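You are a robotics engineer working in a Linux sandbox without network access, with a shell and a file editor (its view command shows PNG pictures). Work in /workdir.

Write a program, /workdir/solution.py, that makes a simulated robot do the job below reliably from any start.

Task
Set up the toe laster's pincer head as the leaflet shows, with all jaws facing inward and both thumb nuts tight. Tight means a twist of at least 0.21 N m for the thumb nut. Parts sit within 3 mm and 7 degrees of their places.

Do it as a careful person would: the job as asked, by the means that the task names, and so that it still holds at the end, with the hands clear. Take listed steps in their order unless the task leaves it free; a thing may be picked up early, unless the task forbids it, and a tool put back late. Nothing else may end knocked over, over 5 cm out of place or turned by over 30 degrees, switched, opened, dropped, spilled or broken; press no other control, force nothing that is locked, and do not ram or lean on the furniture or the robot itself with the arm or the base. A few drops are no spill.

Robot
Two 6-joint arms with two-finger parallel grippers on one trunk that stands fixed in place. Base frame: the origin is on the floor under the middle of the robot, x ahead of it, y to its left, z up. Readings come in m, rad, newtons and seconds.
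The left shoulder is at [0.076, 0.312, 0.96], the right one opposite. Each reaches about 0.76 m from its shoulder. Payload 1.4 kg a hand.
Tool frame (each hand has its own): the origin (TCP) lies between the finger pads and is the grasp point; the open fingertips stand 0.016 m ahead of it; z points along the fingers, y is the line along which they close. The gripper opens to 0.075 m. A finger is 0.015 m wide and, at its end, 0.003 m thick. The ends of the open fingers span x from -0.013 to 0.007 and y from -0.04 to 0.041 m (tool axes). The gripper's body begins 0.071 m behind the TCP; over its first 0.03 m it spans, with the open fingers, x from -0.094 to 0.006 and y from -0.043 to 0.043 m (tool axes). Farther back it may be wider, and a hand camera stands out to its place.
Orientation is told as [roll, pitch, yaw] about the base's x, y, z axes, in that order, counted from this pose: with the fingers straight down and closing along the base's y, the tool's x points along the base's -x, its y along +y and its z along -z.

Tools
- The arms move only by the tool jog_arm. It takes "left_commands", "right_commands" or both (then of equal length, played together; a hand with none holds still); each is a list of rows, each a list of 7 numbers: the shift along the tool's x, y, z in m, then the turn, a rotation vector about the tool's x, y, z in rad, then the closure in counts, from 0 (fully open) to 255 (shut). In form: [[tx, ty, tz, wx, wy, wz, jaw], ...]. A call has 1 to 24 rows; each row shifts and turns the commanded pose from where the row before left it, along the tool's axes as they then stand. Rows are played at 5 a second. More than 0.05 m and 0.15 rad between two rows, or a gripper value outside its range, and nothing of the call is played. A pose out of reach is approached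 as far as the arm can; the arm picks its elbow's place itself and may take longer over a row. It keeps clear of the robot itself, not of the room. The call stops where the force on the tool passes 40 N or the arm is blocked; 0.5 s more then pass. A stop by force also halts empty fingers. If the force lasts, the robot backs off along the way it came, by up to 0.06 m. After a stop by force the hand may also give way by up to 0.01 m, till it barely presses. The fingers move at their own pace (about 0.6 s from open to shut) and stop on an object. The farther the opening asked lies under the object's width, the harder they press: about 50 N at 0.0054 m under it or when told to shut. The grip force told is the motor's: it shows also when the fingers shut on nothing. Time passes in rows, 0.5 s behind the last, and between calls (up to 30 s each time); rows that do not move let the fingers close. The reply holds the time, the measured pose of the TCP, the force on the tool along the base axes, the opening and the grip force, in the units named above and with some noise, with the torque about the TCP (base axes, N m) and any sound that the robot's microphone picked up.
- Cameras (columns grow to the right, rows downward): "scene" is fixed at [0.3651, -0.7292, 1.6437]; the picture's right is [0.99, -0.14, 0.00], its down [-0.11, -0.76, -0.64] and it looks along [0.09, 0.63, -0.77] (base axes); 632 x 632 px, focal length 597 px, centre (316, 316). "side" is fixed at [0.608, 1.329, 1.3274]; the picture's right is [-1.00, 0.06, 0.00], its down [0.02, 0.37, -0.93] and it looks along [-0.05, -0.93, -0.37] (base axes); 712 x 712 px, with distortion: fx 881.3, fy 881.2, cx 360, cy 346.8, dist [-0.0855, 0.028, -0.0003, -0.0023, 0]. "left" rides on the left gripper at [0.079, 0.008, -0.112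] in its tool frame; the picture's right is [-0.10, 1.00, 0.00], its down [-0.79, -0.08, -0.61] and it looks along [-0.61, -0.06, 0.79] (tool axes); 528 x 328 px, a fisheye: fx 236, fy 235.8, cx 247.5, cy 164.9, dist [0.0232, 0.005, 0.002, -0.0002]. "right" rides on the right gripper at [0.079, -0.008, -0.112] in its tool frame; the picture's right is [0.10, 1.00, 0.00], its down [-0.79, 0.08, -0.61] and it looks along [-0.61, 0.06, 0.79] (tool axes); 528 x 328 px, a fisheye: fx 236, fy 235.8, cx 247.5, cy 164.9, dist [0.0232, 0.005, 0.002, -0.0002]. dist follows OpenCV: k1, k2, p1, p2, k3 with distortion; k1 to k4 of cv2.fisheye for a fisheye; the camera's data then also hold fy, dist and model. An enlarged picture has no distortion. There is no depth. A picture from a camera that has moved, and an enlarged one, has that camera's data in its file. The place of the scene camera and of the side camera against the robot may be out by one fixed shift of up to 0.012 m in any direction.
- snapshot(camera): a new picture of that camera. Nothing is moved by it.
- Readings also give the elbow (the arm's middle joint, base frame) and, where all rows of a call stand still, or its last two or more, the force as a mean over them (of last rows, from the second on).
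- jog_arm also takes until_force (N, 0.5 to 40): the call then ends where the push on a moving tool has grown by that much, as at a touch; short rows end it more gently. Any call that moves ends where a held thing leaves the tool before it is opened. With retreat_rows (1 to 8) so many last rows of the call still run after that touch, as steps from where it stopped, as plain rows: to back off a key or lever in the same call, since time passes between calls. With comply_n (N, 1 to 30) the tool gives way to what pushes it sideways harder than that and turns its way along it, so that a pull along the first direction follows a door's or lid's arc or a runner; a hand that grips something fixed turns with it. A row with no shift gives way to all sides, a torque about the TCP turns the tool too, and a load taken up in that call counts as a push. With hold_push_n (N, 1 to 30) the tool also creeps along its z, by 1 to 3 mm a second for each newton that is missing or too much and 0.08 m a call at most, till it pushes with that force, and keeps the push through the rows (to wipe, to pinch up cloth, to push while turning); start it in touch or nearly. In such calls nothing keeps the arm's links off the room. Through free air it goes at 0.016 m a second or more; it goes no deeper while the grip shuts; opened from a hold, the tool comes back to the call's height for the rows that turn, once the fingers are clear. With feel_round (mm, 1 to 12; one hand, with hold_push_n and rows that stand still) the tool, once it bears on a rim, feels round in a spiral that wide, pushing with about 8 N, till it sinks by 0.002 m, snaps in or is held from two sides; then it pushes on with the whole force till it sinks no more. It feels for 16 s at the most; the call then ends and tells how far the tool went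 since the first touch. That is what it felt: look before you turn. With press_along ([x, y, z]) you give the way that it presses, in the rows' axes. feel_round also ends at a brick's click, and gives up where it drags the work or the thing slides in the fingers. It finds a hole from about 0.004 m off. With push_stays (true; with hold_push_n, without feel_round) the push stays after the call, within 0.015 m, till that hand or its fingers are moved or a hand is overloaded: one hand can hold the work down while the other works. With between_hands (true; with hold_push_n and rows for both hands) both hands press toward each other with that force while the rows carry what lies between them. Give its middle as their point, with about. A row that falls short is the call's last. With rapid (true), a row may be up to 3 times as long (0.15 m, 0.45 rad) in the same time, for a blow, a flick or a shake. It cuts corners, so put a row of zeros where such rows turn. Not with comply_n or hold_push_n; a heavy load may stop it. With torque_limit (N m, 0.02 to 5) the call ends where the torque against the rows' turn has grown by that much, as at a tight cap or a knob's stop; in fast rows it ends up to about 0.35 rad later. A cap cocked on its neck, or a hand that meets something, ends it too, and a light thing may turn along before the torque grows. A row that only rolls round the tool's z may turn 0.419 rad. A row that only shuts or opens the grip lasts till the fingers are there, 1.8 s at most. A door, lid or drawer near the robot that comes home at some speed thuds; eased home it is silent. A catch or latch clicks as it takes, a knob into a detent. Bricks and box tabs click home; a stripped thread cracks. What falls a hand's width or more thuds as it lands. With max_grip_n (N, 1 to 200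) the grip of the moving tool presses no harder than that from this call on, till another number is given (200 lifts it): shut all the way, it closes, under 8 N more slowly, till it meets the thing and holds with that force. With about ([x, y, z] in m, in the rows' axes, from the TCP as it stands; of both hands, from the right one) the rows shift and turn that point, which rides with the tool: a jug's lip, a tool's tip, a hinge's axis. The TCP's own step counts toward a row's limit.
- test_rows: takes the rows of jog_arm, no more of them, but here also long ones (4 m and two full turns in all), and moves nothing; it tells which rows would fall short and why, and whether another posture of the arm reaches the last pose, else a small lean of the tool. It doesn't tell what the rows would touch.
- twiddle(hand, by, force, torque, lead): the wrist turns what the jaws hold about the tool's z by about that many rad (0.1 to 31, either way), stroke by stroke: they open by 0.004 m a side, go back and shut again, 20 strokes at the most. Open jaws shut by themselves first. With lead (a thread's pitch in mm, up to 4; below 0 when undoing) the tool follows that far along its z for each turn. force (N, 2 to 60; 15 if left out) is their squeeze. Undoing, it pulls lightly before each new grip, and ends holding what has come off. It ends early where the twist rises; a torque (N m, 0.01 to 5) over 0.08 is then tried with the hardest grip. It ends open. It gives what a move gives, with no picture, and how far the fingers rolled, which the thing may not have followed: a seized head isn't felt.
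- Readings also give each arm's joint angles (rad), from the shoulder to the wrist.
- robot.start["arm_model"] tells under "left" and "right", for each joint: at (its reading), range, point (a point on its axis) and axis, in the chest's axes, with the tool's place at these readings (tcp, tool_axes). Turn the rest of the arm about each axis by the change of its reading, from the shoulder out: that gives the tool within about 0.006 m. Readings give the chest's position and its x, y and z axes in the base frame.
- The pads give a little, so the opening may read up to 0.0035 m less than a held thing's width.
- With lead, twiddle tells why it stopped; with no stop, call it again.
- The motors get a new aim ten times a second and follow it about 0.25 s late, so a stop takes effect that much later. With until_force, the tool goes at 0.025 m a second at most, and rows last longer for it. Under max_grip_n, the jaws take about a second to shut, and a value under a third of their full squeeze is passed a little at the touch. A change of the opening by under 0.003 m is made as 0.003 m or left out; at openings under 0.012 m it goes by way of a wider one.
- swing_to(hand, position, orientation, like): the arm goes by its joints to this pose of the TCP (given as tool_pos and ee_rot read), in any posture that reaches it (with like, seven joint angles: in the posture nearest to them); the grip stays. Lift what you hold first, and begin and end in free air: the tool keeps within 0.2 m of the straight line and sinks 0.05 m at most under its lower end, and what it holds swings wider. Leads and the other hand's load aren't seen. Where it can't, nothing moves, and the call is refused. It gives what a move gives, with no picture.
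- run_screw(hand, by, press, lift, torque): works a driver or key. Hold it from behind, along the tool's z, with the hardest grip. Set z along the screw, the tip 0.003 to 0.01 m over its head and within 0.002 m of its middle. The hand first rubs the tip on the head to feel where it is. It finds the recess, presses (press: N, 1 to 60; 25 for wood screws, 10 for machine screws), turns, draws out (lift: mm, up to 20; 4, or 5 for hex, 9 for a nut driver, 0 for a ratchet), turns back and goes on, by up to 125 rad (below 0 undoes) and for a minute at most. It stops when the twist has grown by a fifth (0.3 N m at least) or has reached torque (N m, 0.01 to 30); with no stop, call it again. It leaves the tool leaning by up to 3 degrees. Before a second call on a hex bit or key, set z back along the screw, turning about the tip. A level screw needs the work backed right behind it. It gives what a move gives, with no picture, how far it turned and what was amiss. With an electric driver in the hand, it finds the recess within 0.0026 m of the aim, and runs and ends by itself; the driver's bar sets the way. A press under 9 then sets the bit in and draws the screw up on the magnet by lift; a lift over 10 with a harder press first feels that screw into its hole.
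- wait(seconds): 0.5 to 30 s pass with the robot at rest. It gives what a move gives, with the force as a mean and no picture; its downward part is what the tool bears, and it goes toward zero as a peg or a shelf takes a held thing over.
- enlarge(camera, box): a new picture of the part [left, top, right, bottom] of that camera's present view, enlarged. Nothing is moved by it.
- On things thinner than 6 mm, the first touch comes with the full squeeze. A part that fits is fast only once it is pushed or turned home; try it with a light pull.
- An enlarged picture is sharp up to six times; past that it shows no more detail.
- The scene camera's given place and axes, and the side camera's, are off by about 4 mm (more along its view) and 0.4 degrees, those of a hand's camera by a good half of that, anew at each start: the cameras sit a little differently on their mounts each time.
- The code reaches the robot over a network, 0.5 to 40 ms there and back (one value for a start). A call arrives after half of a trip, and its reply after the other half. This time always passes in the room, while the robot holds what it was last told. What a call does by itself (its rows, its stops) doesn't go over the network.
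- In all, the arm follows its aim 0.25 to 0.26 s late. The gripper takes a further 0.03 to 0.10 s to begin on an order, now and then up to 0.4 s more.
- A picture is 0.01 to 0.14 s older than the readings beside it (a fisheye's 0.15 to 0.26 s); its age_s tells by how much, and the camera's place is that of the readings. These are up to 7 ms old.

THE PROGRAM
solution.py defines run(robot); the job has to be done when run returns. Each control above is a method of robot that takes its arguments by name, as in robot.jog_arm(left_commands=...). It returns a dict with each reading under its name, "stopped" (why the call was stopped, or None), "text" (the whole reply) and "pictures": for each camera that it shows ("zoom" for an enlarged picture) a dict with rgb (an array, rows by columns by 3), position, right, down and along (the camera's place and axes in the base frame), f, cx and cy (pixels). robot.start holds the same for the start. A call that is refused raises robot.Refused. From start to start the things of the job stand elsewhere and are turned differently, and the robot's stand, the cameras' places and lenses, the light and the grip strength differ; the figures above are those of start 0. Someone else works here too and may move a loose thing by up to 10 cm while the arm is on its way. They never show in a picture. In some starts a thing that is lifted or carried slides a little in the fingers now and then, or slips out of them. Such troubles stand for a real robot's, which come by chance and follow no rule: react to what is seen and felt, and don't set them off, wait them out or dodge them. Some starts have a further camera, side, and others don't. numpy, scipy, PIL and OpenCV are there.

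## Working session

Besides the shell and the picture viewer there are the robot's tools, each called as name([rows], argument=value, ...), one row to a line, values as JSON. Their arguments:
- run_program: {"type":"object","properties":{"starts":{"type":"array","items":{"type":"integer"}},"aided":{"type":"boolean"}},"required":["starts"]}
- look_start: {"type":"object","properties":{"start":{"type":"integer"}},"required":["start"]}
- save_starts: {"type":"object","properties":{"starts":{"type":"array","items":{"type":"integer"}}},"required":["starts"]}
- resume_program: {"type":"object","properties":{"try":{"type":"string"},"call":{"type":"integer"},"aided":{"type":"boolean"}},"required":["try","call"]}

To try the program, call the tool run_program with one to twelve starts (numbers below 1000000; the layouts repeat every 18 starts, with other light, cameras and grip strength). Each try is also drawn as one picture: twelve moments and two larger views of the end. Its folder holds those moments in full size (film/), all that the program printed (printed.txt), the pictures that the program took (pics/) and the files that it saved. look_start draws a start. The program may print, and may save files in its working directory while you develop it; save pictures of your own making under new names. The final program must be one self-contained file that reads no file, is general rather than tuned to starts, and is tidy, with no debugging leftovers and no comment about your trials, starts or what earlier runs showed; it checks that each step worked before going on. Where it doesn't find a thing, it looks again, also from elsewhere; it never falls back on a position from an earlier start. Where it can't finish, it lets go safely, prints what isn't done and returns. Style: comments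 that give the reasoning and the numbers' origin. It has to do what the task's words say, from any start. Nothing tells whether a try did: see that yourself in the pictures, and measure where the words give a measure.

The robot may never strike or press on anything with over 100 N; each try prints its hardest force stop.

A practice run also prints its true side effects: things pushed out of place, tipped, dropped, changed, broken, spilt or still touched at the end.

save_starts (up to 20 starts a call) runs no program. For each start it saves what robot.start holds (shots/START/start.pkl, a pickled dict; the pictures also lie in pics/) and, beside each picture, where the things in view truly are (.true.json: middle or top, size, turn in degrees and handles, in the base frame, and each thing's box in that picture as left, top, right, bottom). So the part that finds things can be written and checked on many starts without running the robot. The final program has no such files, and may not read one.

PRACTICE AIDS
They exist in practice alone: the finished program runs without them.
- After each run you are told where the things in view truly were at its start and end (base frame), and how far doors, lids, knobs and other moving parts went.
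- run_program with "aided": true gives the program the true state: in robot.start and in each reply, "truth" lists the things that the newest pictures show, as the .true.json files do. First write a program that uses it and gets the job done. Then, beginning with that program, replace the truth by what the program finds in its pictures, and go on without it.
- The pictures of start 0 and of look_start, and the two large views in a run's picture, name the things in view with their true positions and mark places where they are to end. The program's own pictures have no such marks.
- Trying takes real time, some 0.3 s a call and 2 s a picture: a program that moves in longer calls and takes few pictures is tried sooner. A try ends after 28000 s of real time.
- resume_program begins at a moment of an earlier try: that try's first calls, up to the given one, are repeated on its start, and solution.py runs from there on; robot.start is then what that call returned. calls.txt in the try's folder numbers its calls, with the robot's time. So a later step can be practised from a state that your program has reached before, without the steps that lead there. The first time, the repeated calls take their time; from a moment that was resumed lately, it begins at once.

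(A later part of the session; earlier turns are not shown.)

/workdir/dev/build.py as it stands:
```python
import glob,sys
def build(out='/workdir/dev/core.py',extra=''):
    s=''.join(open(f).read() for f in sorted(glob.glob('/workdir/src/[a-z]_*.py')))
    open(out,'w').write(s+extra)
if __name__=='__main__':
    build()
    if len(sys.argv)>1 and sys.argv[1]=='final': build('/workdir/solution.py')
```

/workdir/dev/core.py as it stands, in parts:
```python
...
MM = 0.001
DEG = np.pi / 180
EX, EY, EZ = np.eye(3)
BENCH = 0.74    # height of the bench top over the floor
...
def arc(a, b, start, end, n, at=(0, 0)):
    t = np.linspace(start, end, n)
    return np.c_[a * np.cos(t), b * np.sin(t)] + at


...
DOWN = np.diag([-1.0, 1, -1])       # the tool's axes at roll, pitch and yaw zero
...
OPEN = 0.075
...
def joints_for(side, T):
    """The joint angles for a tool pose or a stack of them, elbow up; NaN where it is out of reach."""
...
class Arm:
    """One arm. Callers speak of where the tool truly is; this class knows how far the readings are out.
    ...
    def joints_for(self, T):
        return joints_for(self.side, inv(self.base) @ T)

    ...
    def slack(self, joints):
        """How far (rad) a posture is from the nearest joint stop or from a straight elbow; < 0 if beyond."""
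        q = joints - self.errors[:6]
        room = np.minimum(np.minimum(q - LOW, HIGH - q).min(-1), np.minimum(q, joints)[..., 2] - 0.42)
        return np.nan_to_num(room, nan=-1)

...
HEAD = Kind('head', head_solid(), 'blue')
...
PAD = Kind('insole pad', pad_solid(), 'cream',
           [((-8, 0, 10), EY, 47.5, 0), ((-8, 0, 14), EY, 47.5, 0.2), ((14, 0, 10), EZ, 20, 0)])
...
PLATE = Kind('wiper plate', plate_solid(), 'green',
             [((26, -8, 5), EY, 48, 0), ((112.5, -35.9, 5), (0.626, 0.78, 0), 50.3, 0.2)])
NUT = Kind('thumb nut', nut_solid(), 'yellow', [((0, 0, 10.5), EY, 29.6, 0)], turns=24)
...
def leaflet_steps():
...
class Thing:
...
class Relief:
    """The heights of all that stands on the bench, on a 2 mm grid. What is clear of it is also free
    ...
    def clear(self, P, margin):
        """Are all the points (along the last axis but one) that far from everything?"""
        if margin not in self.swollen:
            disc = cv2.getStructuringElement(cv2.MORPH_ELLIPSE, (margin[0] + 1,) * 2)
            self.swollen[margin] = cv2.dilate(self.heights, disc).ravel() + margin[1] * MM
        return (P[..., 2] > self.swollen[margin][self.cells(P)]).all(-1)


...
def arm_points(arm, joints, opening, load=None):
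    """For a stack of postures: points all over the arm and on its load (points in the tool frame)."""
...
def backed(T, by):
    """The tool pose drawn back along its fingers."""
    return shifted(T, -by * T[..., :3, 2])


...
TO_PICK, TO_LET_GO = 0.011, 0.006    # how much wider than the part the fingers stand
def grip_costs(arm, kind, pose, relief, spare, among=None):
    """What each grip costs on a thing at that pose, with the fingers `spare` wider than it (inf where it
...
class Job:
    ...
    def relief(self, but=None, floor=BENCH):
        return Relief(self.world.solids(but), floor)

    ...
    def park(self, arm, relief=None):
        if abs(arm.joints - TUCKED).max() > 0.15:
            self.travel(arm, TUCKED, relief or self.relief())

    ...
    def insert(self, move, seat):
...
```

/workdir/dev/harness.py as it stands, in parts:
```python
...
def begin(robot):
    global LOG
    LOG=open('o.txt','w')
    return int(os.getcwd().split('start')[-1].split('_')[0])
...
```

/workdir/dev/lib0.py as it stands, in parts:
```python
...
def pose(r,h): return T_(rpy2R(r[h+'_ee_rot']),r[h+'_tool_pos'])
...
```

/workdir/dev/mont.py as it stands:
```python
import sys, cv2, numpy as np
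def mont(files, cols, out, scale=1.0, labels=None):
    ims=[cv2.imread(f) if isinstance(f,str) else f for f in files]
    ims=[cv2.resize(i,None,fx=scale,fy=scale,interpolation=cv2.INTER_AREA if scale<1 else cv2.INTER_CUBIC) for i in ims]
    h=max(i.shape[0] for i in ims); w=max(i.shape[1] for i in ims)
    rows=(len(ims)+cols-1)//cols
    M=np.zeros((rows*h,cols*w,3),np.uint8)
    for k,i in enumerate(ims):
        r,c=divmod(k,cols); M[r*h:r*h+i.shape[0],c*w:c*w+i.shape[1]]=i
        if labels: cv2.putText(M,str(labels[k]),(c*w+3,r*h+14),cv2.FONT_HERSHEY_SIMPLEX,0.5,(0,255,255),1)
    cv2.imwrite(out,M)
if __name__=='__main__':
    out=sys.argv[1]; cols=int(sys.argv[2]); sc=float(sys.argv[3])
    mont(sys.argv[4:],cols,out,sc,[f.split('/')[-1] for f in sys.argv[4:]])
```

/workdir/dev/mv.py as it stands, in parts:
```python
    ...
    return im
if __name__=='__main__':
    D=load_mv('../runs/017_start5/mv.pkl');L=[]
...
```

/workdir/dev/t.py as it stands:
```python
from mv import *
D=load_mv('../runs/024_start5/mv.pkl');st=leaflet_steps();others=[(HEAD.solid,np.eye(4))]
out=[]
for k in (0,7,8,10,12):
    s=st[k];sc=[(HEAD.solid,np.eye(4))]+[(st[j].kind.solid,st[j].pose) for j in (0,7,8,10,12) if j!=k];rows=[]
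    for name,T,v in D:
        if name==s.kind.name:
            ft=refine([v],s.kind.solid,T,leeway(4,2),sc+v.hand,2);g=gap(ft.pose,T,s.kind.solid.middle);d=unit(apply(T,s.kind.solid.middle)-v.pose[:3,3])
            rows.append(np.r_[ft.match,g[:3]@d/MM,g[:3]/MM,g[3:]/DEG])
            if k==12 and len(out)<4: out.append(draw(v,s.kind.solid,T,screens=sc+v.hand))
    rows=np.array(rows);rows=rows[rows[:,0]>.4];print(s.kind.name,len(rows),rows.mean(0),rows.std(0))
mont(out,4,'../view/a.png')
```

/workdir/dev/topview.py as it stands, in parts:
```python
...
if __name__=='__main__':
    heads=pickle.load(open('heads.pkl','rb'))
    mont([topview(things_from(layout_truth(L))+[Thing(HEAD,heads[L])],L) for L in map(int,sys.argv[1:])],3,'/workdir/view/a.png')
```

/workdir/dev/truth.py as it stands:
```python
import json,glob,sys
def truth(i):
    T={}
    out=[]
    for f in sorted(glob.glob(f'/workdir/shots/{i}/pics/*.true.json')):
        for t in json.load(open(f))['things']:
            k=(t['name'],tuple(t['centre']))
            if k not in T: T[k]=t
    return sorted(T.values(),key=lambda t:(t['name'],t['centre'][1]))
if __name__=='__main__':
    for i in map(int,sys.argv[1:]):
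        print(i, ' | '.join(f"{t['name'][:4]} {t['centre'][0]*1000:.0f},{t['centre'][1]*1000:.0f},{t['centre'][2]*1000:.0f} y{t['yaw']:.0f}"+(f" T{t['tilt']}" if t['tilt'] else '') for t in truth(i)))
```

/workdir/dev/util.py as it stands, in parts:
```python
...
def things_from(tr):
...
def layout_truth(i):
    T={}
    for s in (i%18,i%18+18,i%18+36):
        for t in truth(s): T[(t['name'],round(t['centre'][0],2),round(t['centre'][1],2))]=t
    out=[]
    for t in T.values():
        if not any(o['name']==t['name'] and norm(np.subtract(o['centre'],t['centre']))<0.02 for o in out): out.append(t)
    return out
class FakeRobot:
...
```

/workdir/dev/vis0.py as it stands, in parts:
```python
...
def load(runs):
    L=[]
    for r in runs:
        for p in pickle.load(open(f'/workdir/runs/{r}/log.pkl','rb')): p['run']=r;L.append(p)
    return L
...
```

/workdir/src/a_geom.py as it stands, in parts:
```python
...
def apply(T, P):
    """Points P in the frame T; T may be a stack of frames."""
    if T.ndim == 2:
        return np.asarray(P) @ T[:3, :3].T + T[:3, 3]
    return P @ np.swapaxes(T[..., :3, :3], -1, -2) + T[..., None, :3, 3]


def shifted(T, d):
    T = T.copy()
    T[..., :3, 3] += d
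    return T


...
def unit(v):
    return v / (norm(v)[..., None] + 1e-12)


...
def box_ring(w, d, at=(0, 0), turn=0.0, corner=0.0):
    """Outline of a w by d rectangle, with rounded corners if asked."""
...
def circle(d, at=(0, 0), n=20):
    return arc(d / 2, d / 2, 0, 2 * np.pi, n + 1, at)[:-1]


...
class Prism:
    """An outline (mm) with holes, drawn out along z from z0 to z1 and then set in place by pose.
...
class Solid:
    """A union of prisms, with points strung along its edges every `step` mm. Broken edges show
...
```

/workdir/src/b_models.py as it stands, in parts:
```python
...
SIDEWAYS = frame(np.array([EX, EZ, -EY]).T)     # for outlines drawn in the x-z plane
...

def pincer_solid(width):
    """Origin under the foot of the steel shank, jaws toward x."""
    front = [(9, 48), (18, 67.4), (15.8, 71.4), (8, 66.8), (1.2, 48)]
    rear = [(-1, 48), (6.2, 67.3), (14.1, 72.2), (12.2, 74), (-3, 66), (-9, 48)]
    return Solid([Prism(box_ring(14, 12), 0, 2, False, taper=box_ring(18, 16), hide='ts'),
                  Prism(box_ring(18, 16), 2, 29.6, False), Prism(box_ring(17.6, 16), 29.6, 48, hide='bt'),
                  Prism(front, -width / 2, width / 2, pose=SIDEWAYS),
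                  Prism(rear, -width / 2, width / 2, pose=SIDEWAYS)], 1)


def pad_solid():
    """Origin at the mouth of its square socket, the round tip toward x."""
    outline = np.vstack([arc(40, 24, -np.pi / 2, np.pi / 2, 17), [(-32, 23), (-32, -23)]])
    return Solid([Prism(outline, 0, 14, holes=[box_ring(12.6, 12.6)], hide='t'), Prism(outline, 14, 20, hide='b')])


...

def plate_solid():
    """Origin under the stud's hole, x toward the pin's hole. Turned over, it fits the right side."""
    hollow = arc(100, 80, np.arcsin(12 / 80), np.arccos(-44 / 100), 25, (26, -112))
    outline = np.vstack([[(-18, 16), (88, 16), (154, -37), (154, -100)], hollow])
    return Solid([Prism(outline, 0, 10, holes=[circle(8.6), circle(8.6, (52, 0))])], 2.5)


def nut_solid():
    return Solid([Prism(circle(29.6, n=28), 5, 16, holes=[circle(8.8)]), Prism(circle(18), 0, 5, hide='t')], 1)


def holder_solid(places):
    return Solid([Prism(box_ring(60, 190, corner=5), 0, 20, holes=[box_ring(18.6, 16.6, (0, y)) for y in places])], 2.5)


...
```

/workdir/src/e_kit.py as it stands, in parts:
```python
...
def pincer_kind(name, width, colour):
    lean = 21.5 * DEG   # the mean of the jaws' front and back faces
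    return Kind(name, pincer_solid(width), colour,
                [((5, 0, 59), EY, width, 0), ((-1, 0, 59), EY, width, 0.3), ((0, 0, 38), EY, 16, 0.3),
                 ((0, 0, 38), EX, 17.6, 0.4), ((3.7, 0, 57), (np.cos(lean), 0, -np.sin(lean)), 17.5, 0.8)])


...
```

```bash
cd /workdir/dev; export OMP_NUM_THREADS=1 OPENBLAS_NUM_THREADS=1; python3 - <<'E'
p='../src/b_models.py';s=open(p).read()
a=s.index('def pincer_solid');b=s.index('def pad_solid')
s=s[:a]+'''def pincer_solid(width):
    """Origin under the foot of the steel shank, jaws toward x."""
    front = [(9, 48), (17.9, 67.4), (15.6, 71.4), (8, 66.8), (1.2, 48)]
    rear = [(-1.2, 48), (6.4, 67.1), (14, 71.9), (12.2, 73.9), (-2.9, 66), (-9, 48)]
    return Solid([Prism(box_ring(14.8, 12.8), 0, 2.8, False, taper=box_ring(18, 16), hide='ts'),
                  Prism(box_ring(18, 16), 2.8, 30, False), Prism(box_ring(17.6, 15.6), 30, 48, hide='bt')]
                 + [Prism(jaw, -width / 2, width / 2, pose=SIDEWAYS) for jaw in (front, rear)], 1, 0.1)


'''+s[b:]
a=s.index('def plate_solid');b=s.index('def holder_solid')
s=s[:a]+'''def plate_solid():
    """Origin under the stud's hole, x toward the pin's hole. Turned over, it fits the right side."""
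    hollow = arc(98.8, 80, np.arcsin(12.5 / 80), np.arccos(-43.7 / 98.8), 25, (26, -112))
    outline = np.vstack([[(-17.7, 16), (88.3, 16), (154.2, -36.7), (154.2, -99.5)], hollow])
    return Solid([Prism(outline, 0, 10, holes=[circle(8.6), circle(8.6, (52, 0))], hide='s')], 2.5, 0.3)


def nut_solid():
    """The knob has twelve sides, near enough to a circle; its collar goes below."""
    return Solid([Prism(circle(29.6, n=28), 5.4, 16, holes=[circle(8.8)]), Prism(circle(17.2), 0, 5.4, hide='t')], 1, 0.3)


'''+s[b:]
open(p,'w').write(s)
p='../src/e_kit.py';s=open(p).read()
s=s.replace("pincer_solid(width), colour","pincer_solid(width - 0.2), colour")
open(p,'w').write(s)
E
python3 build.py; python3 plan_test.py 0 1 2 3 4 5 6 7 8 > /tmp/a.txt & python3 plan_test.py 9 10 11 12 13 14 15 16 17 >/tmp/b.txt; wait; cat /tmp/a.txt /tmp/b.txt; python3 - <<'E'
from util import *
for L in (7,13):
    for t in layout_truth(L):
        if 'pincer' in t['name'] and t['tilt']: print(t)
E
```

```text
0 n=16: toe:R4.3/45x cor:R5.4/45x cor:L7.4/10>R4.3/36x sid:L4.4/45x sid:R3.6/36x sid:L4.2/0>L1.2/40 sid:L4.1/45x ins:R3.9/30 las:R0.1/10 wip:FAIL[[0,0],[11,1]] wip:R2.6/20 thu:R2.9/40 thu:L4.0/50  10s
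1 n=16: toe:R0.1/10 cor:L1.4/0 cor:R3.6/10 sid:L0.6/0 sid:R0.6/0 sid:L3.0/0>L0.0/0 sid:L0.2/0 ins:L1.8/10 las:R1.1/0x wip:L2.1/0 wip:R1.8/0 thu:L0.6/0 thu:R0.6/0  11s
2 n=16: toe:R3.8/30>R0.3/20 cor:R3.8/29x cor:L5.9/30>R2.4/10 sid:R0.7/10 sid:R0.0/0 sid:R0.4/10 sid:R3.6/36x ins:L4.0/30 las:R0.3/20 wip:L2.5/20 wip:R2.0/0 thu:L0.9/10 thu:L3.6/50  6s
3 n=17: toe:R0.1/0 cor:R4.0/29x cor:L4.4/0>R1.4/0 sid:R0.0/0 sid:R0.0/0 sid:R0.0/0 sid:R3.2/20>R0.0/0 ins:L2.0/20 las:R0.0/0 wip:L6.4/0>L2.0/0 wip:R1.8/0 thu:R0.6/0 thu:L2.7/30  11s
4 n=16: toe:R0.0/0 cor:R1.4/0 cor:R4.4/0>R1.4/0 sid:R0.0/0 sid:R0.7/10 sid:R1.3/30 sid:R3.6/36x ins:FAIL[[0,0],[9,32]] las:R1.1/0x wip:L2.5/20 wip:R1.8/0 thu:R0.6/0 thu:R0.9/10  8s
5 n=17: toe:R0.1/10 cor:L3.0/10 cor:R4.2/20 sid:R0.2/0 sid:L0.9/20 sid:L3.0/0>R0.0/0 sid:L3.4/10>R0.3/20 ins:L5.3/0>L1.8/10 las:R1.1/0x wip:L2.1/0 wip:R1.8/0 thu:L0.6/0 thu:R0.7/10  14s
6 n=16: toe:R0.3/20 cor:R2.8/10 cor:L6.0/40>R2.1/10 sid:R0.7/10 sid:R0.9/20 sid:R1.1/20 sid:R3.5/29x ins:FAIL[[0,0],[9,36]] las:R0.1/10 wip:FAIL[[0,0],[16,22]] wip:R2.1/0 thu:L2.2/10 thu:FAIL[[0,0],[12,84]]  6s
7 n=16: toe:R3.3/20>R0.1/10 cor:R3.7/24x cor:FAIL[[0,0],[11,32]] sid:R0.3/0 sid:R0.0/0 sid:R0.2/0 sid:R1.7/20 ins:L7.5/30>L2.4/20 las:R5.0/40x>R0.1/10 wip:L6.7/0>L2.3/10 wip:R1.8/0 thu:L0.7/0 thu:R3.9/50  9s
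8 n=16: toe:R1.1/30 cor:R3.8/29x cor:L4.3/29x sid:R0.3/0 sid:R0.0/0 sid:R0.4/0 sid:R3.6/36x ins:L6.0/10>R2.0/20 las:R0.7/10 wip:L6.7/0>L2.3/10 wip:R1.8/0 thu:L0.7/0 thu:R0.6/0  8s
9 n=16: toe:R0.0/0 cor:R3.6/22x cor:L4.0/24x sid:R0.0/0 sid:R0.0/0 sid:R0.5/0 sid:R3.5/29x ins:L5.4/0>L1.9/10 las:R3.5/30>R0.0/0 wip:L2.0/0 wip:R1.8/0 thu:R0.6/0 thu:L2.7/30  8s
10 n=16: toe:R4.1/0>R0.7/30 cor:R3.8/29x cor:L6.9/0>R3.8/29x sid:R1.3/30 sid:R3.2/29x sid:L3.1/0>R0.1/10 sid:L3.9/36x ins:FAIL[[0,0],[8,25]] las:R1.2/10x wip:L11.0/30x>L5.0/40x wip:R2.3/10 thu:R2.1/20 thu:FAIL[[0,0],[14,82]]  13s
11 n=16: toe:R0.1/10 cor:R3.7/24x cor:L13.7/53x>R1.7/10 sid:R0.2/0 sid:R0.1/0 sid:R0.7/10 sid:L3.6/20>R0.3/20 ins:L5.3/0>L1.8/10 las:R0.6/0 wip:L6.2/0>L1.8/0 wip:R1.8/0 thu:R0.8/10 thu:R1.3/10  11s
12 n=16: toe:R0.4/10 cor:R4.2/22x cor:L4.3/29x sid:R0.3/0 sid:R0.0/0 sid:R0.7/10 sid:L1.8/30 ins:R3.6/20 las:R0.1/0 wip:L2.3/10 wip:R1.8/0 thu:L0.7/0 thu:R0.6/0  5s
13 n=16: toe:FAIL[[0,0],[36,49]] cor:L2.7/10 cor:L3.6/22x sid:R0.2/0 sid:R0.1/0 sid:R0.0/0 sid:L0.7/10 ins:L3.2/0 las:R0.2/10 wip:L6.6/0x>L1.8/0 wip:R1.8/0 thu:R0.8/10 thu:FAIL[[0,0],[48,82]]  10s
14 n=16: toe:R0.5/0 cor:R3.7/24x cor:L4.4/0>R1.4/0 sid:R0.0/0 sid:R0.0/0 sid:R0.0/0 sid:R1.5/0 ins:L7.1/20>R1.8/10 las:R0.0/0 wip:L2.3/10 wip:R1.8/0 thu:R2.1/20 thu:R3.5/10  10s
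15 n=16: toe:L0.8/30 cor:L1.4/0 cor:R1.4/0 sid:L0.6/0 sid:R0.6/0 sid:L3.7/29x sid:L0.2/0 ins:L5.3/0>L1.8/10 las:R1.1/0x wip:L3.1/10 wip:R1.8/0 thu:L1.4/10 thu:FAIL[[0,0],[68,82]]  9s
16 n=16: toe:R3.2/29x cor:R3.8/29x cor:L3.6/22x sid:L0.2/0 sid:R0.2/0 sid:R2.5/40 sid:L1.1/20 ins:L2.1/20 las:R0.3/20 wip:L7.8/20x>L2.3/10 wip:R2.3/10 thu:L0.6/0 thu:R3.6/50  5s
17 n=16: toe:R4.2/40>R0.1/10 cor:R3.8/29x cor:L5.0/0>R2.0/10 sid:R0.1/0 sid:R0.7/0 sid:R0.7/10 sid:R3.2/29x ins:FAIL[[0,0],[7,38]] las:R1.2/10 wip:L3.4/40 wip:R2.3/10 thu:R0.7/10 thu:R0.8/10  8s
{'name': 'corner pincer', 'centre': [0.299, -0.454, 0.76], 'size': [0.02, 0.027, 0.074], 'yaw': 166.0, 'tilt': 64, 'foot_top_z': [0.73, 0.79], 'box': [-6, 97, 13, 116]}
{'name': 'toe pincer', 'centre': [0.598, -0.357, 0.749], 'size': [0.026, 0.027, 0.074], 'yaw': 158.0, 'tilt': 82, 'foot_top_z': [0.731, 0.768], 'box': [90, 201, 114, 215]}
```

```bash
cd /workdir/dev; export OMP_NUM_THREADS=1 OPENBLAS_NUM_THREADS=1; cat > hard.py <<'E'
from util import *
heads=pickle.load(open('heads.pkl','rb'));rng=np.random.default_rng(0)
def state(L,kind):
    head=heads[L];things=things_from(layout_truth(L));st=leaflet_steps();order=[s.kind for s in st];k=order.index(kind)
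    done=set(order[:k]);things=[t for t in things if t.kind not in done]+[Thing(s.kind,head@s.pose) for s in st[:k]]+[Thing(HEAD,head)]
    return things
EXTRA={PLATE:[((26,-8,5),EY,48),((0,-10,5),EY,50),((50,-10,5),(0.1,1,0),51),((112.5,-35.9,5),(0.626,0.78,0),50.3),((77,-11.3,5),(0.37,0.93,0),59),((137,-88,5),(1,0.1,0),35)],
 PAD:[((-8,0,10),EY,47.5),((-24,0,10),EY,46.5),((4,0,10),EY,47.5),((4,0,10),EX,72)],NUT:[((0,0,10.5),EY,29.6)]}
if __name__=='__main__':
  for L,kind in ((0,PLATE),(6,PLATE),(10,PLATE),(4,PAD),(6,PAD),(10,PAD),(17,PAD),(6,NUT),(10,NUT),(13,NUT),(15,NUT)):
    r=FakeRobot(L);arms=[Arm(r,s) for s in ('left','right')];things=state(L,kind)
    for t in [t for t in things if t.kind is kind]:
        rel=Relief([(o.kind.solid,o.pose) for o in things if o is not t])
        if any(np.isfinite(grip_costs(a,kind,t.pose,rel,TO_PICK)[0]).any() for a in arms) and not (L==10 and kind is PLATE): continue
        n=60000;pin=EXTRA[kind];k=rng.integers(len(pin),size=n);top=t.kind.solid.corners[:,2].max()
        mid=apply(t.pose,np.array([p[0] for p in pin])*MM)[k];ax=unit(np.array([p[1] for p in pin],float)@t.pose[:3,:3].T)[k];w=np.array([p[2] for p in pin])[k]*MM
        skew=rng.uniform(-25,25,n);lean=rng.uniform(-20,20,n);pitch=rng.uniform(-55,55,n)
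        yaw=np.arctan2(ax[:,1],ax[:,0])-np.pi/2+np.pi*rng.integers(2,size=n)+skew*DEG
        if kind is NUT: yaw=rng.uniform(0,2*np.pi,n);skew*=0
        R=Rotation.from_euler('ZXY',np.c_[yaw,lean*DEG,pitch*DEG]).as_matrix()@DOWN
        bite=rng.uniform(3,10,n)*MM  # how far the higher tip reaches below the top
        tip=np.where(R[:,2,0]<0,6.5,-6.5)*MM;low=np.c_[tip,0*tip,np.full(n,.016)]
        c=mid.copy();c[:,2]=BENCH+top-bite-abs(R[:,2,1])*w/2
        T=np.tile(np.eye(4),(n,1,1));T[:,:3,:3]=R;T[:,:3,3]=c-(R@(low*[.7,1,1])[...,None])[...,0]
        op=np.minimum(w/np.cos(skew*DEG)+abs(np.sin(skew*DEG))*.013+.008,OPEN);res=[]
        for a in arms:
            J=a.joints_for(np.array([T,backed(T,.015),backed(T,.035),shifted(T,.012*EZ)]));ok=np.flatnonzero(a.slack(J).min(0)>0.04)
            for some in np.array_split(ok,len(ok)//300+1):
                Pp=np.concatenate([arm_points(a,q[some],op[some]) for q in J[:3]],1)
                for m in (Relief.BARE,Relief.TIGHT,Relief.FAIR):
                    g=rel.clear(Pp,m);some,Pp=some[g],Pp[g];res+=[(m[0],a.side,k[i],skew[i],lean[i],pitch[i],bite[i]/MM) for i in some]
        print(L,kind.name,t.pose[:2,3],[sum(r[0]==m for r in res) for m in (0,2,4)])
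        res.sort(key=lambda r:(r[3]/15)**2+(r[4]/8)**2+((10-r[6])/4)**2+(4-r[0])*.5)
        for r in res[:2]: print('     m%d %s pinch %d skew %.0f lean %.0f pitch %.0f bite %.1f'%r)
E
python3 hard.py
```

```text
0 wiper plate [0.683 0.337] [96, 96, 96]
     m4 left pinch 5 skew -5 lean -0 pitch -43 bite 6.4
     m4 left pinch 5 skew -7 lean -0 pitch -41 bite 5.8
6 wiper plate [0.633 0.251] [360, 358, 355]
     m4 left pinch 5 skew 6 lean -0 pitch -25 bite 7.6
     m4 left pinch 5 skew -0 lean 0 pitch -24 bite 7.1
10 wiper plate [ 0.492 -0.471] [744, 742, 739]
     m4 right pinch 1 skew 1 lean 0 pitch -7 bite 7.8
     m4 right pinch 4 skew -0 lean 0 pitch -19 bite 7.7
10 wiper plate [0.769 0.257] [264, 264, 264]
     m4 left pinch 3 skew 5 lean 0 pitch -29 bite 7.4
     m4 left pinch 3 skew -0 lean 1 pitch -45 bite 6.3
4 insole pad [0.422 0.014] [5804, 4984, 4143]
     m4 right pinch 3 skew -1 lean -1 pitch -0 bite 9.8
     m4 left pinch 1 skew 0 lean 1 pitch -11 bite 9.7
6 insole pad [0.473 0.011] [1859, 1564, 1330]
     m4 left pinch 3 skew -2 lean -0 pitch -43 bite 9.8
     m4 left pinch 3 skew -0 lean 1 pitch -36 bite 8.9
10 insole pad [0.664 0.068] [313, 299, 288]
     m4 left pinch 1 skew 13 lean 1 pitch -50 bite 9.3
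     m4 left pinch 1 skew 12 lean 3 pitch -46 bite 8.8
17 insole pad [ 0.329 -0.127] [10036, 8861, 7800]
     m4 right pinch 3 skew -4 lean -0 pitch 17 bite 9.9
     m4 left pinch 3 skew -1 lean -2 pitch -20 bite 10.0
6 thumb nut [ 0.687 -0.097] [0, 0, 0]
10 thumb nut [ 0.69  -0.161] [0, 0, 0]
13 thumb nut [ 0.245 -0.053] [10, 5, 1]
     m4 right pinch 0 skew 0 lean -12 pitch -5 bite 3.0
     m2 left pinch 0 skew -0 lean 11 pitch -0 bite 3.1
15 thumb nut [ 0.244 -0.096] [66, 24, 17]
     m0 right pinch 0 skew 0 lean -3 pitch -29 bite 7.9
     m0 left pinch 0 skew -0 lean -2 pitch -24 bite 7.4
```

```bash
cd /workdir/dev; export OMP_NUM_THREADS=1 OPENBLAS_NUM_THREADS=1; sed -e 's/things=state(L,kind)$/things=things_from(layout_truth(L))+[Thing(HEAD,heads[L])]/' -e 's/for L,kind in (.*/for L,kind in ((6,NUT),(10,NUT),(13,NUT),(15,NUT),(16,NUT),(0,NUT),(2,NUT)):/' -e 's/^        if any(np.isfinite.*/        print(L,t.pose[:2,3],[grip_costs(a,kind,t.pose,rel,TO_PICK)[0].min() for a in arms])/' hard.py > t.py; python3 t.py
```

```text
6 [ 0.341 -0.141] [np.float64(0.8185185185244144), np.float64(0.6500000000019456)]
6 thumb nut [ 0.341 -0.141] [6070, 4116, 2659]
     m4 left pinch 0 skew 0 lean 0 pitch -14 bite 9.9
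     m4 right pinch 0 skew 0 lean 0 pitch -14 bite 9.9
6 [ 0.687 -0.097] [np.float64(inf), np.float64(inf)]
6 thumb nut [ 0.687 -0.097] [32, 26, 23]
     m4 right pinch 0 skew -0 lean 2 pitch -41 bite 9.3
     m4 right pinch 0 skew -0 lean 1 pitch -40 bite 8.3
10 [ 0.606 -0.283] [np.float64(inf), np.float64(0.8185185185244144)]
10 thumb nut [ 0.606 -0.283] [3201, 3021, 2848]
     m4 right pinch 0 skew 0 lean -0 pitch -45 bite 9.8
     m4 right pinch 0 skew 0 lean 0 pitch -50 bite 9.9
10 [ 0.69  -0.161] [np.float64(inf), np.float64(inf)]
10 thumb nut [ 0.69  -0.161] [8, 0, 0]
     m0 right pinch 0 skew -0 lean -5 pitch -39 bite 8.5
     m0 right pinch 0 skew -0 lean 2 pitch -39 bite 6.2
13 [ 0.417 -0.209] [np.float64(inf), np.float64(0.25000000000194555)]
13 thumb nut [ 0.417 -0.209] [5508, 4682, 4026]
     m4 right pinch 0 skew -0 lean 0 pitch 24 bite 9.9
     m4 right pinch 0 skew 0 lean -0 pitch -2 bite 9.9
13 [ 0.245 -0.053] [np.float64(1.3000000000019456), np.float64(1.3000000000019456)]
13 thumb nut [ 0.245 -0.053] [998, 613, 315]
     m4 left pinch 0 skew -0 lean 0 pitch 7 bite 9.7
     m4 right pinch 0 skew -0 lean 0 pitch 7 bite 9.7
15 [ 0.244 -0.096] [np.float64(2.3672791784322893), np.float64(inf)]
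15 thumb nut [ 0.244 -0.096] [488, 235, 85]
     m4 left pinch 0 skew 0 lean 1 pitch -28 bite 9.7
     m4 left pinch 0 skew -0 lean 2 pitch -28 bite 9.9
15 [0.565 0.104] [np.float64(0.8185185185244144), np.float64(1.3659432902625739)]
15 thumb nut [0.565 0.104] [5015, 4930, 4768]
     m4 left pinch 0 skew -0 lean -0 pitch 3 bite 10.0
     m4 left pinch 0 skew 0 lean -0 pitch -26 bite 10.0
16 [ 0.718 -0.16 ] [np.float64(inf), np.float64(inf)]
16 thumb nut [ 0.718 -0.16 ] [11, 5, 1]
     m0 right pinch 0 skew 0 lean 5 pitch -46 bite 7.5
     m4 right pinch 0 skew -0 lean 9 pitch -43 bite 5.0
16 [0.508 0.168] [np.float64(0.25000000000194555), np.float64(inf)]
16 thumb nut [0.508 0.168] [5367, 4988, 4637]
     m4 left pinch 0 skew 0 lean -0 pitch 14 bite 9.9
     m4 left pinch 0 skew -0 lean -0 pitch -33 bite 9.8
0 [ 0.624 -0.226] [np.float64(inf), np.float64(0.9685722647085059)]
0 thumb nut [ 0.624 -0.226] [1984, 1809, 1643]
     m4 right pinch 0 skew -0 lean -0 pitch -37 bite 9.9
     m4 right pinch 0 skew 0 lean -0 pitch -36 bite 9.9
0 [0.598 0.1  ] [np.float64(1.616805237765993), np.float64(inf)]
0 thumb nut [0.598 0.1  ] [413, 249, 170]
     m4 left pinch 0 skew 0 lean 1 pitch -51 bite 9.3
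     m4 left pinch 0 skew 0 lean 2 pitch -40 bite 8.8
2 [ 0.331 -0.118] [np.float64(0.25000000000194555), np.float64(0.25000000000194555)]
2 thumb nut [ 0.331 -0.118] [18662, 17555, 15572]
     m4 right pinch 0 skew -0 lean 0 pitch 8 bite 10.0
     m4 right pinch 0 skew -0 lean -0 pitch -25 bite 10.0
2 [0.669 0.101] [np.float64(1.9711323969829917), np.float64(inf)]
2 thumb nut [0.669 0.101] [321, 262, 169]
     m4 left pinch 0 skew -0 lean -1 pitch -48 bite 9.4
     m4 left pinch 0 skew 0 lean 1 pitch -41 bite 9.5
```

```bash
cd /workdir/dev; mkdir -p mos; df -h /workdir | tail -1; cat > ../solution.py <<'E'
import sys
sys.path.insert(0,'/workdir/dev')
from harness import *
def run(robot):
    S=begin(robot);job=Job(robot);w=job.world
    for a in job.arms: job.park(a,job.relief(floor=BENCH+.11))
    out=dict(start=robot.start,q=[a.q for a in job.arms],cams={})
    for c in w.cameras:
        n=c.lens['rgb'].shape[0];s=n//4;tiles=[]
        for i in range(4):
            for j in range(4):
                p=robot.enlarge(camera=c.name,box=[j*s,i*s,j*s+s,i*s+s])['pictures']['zoom']
                tiles.append((p['f'],p['cx'],p['cy'],cv2.imencode('.jpg',p['rgb'],[1,97])[1]))
        out['cams'][c.name]=tiles
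    pickle.dump(out,open(f'/workdir/dev/mos/{S}.pkl','wb'))
E
```

```text
/dev/vda        252G  2.7G   79G   4% /
```

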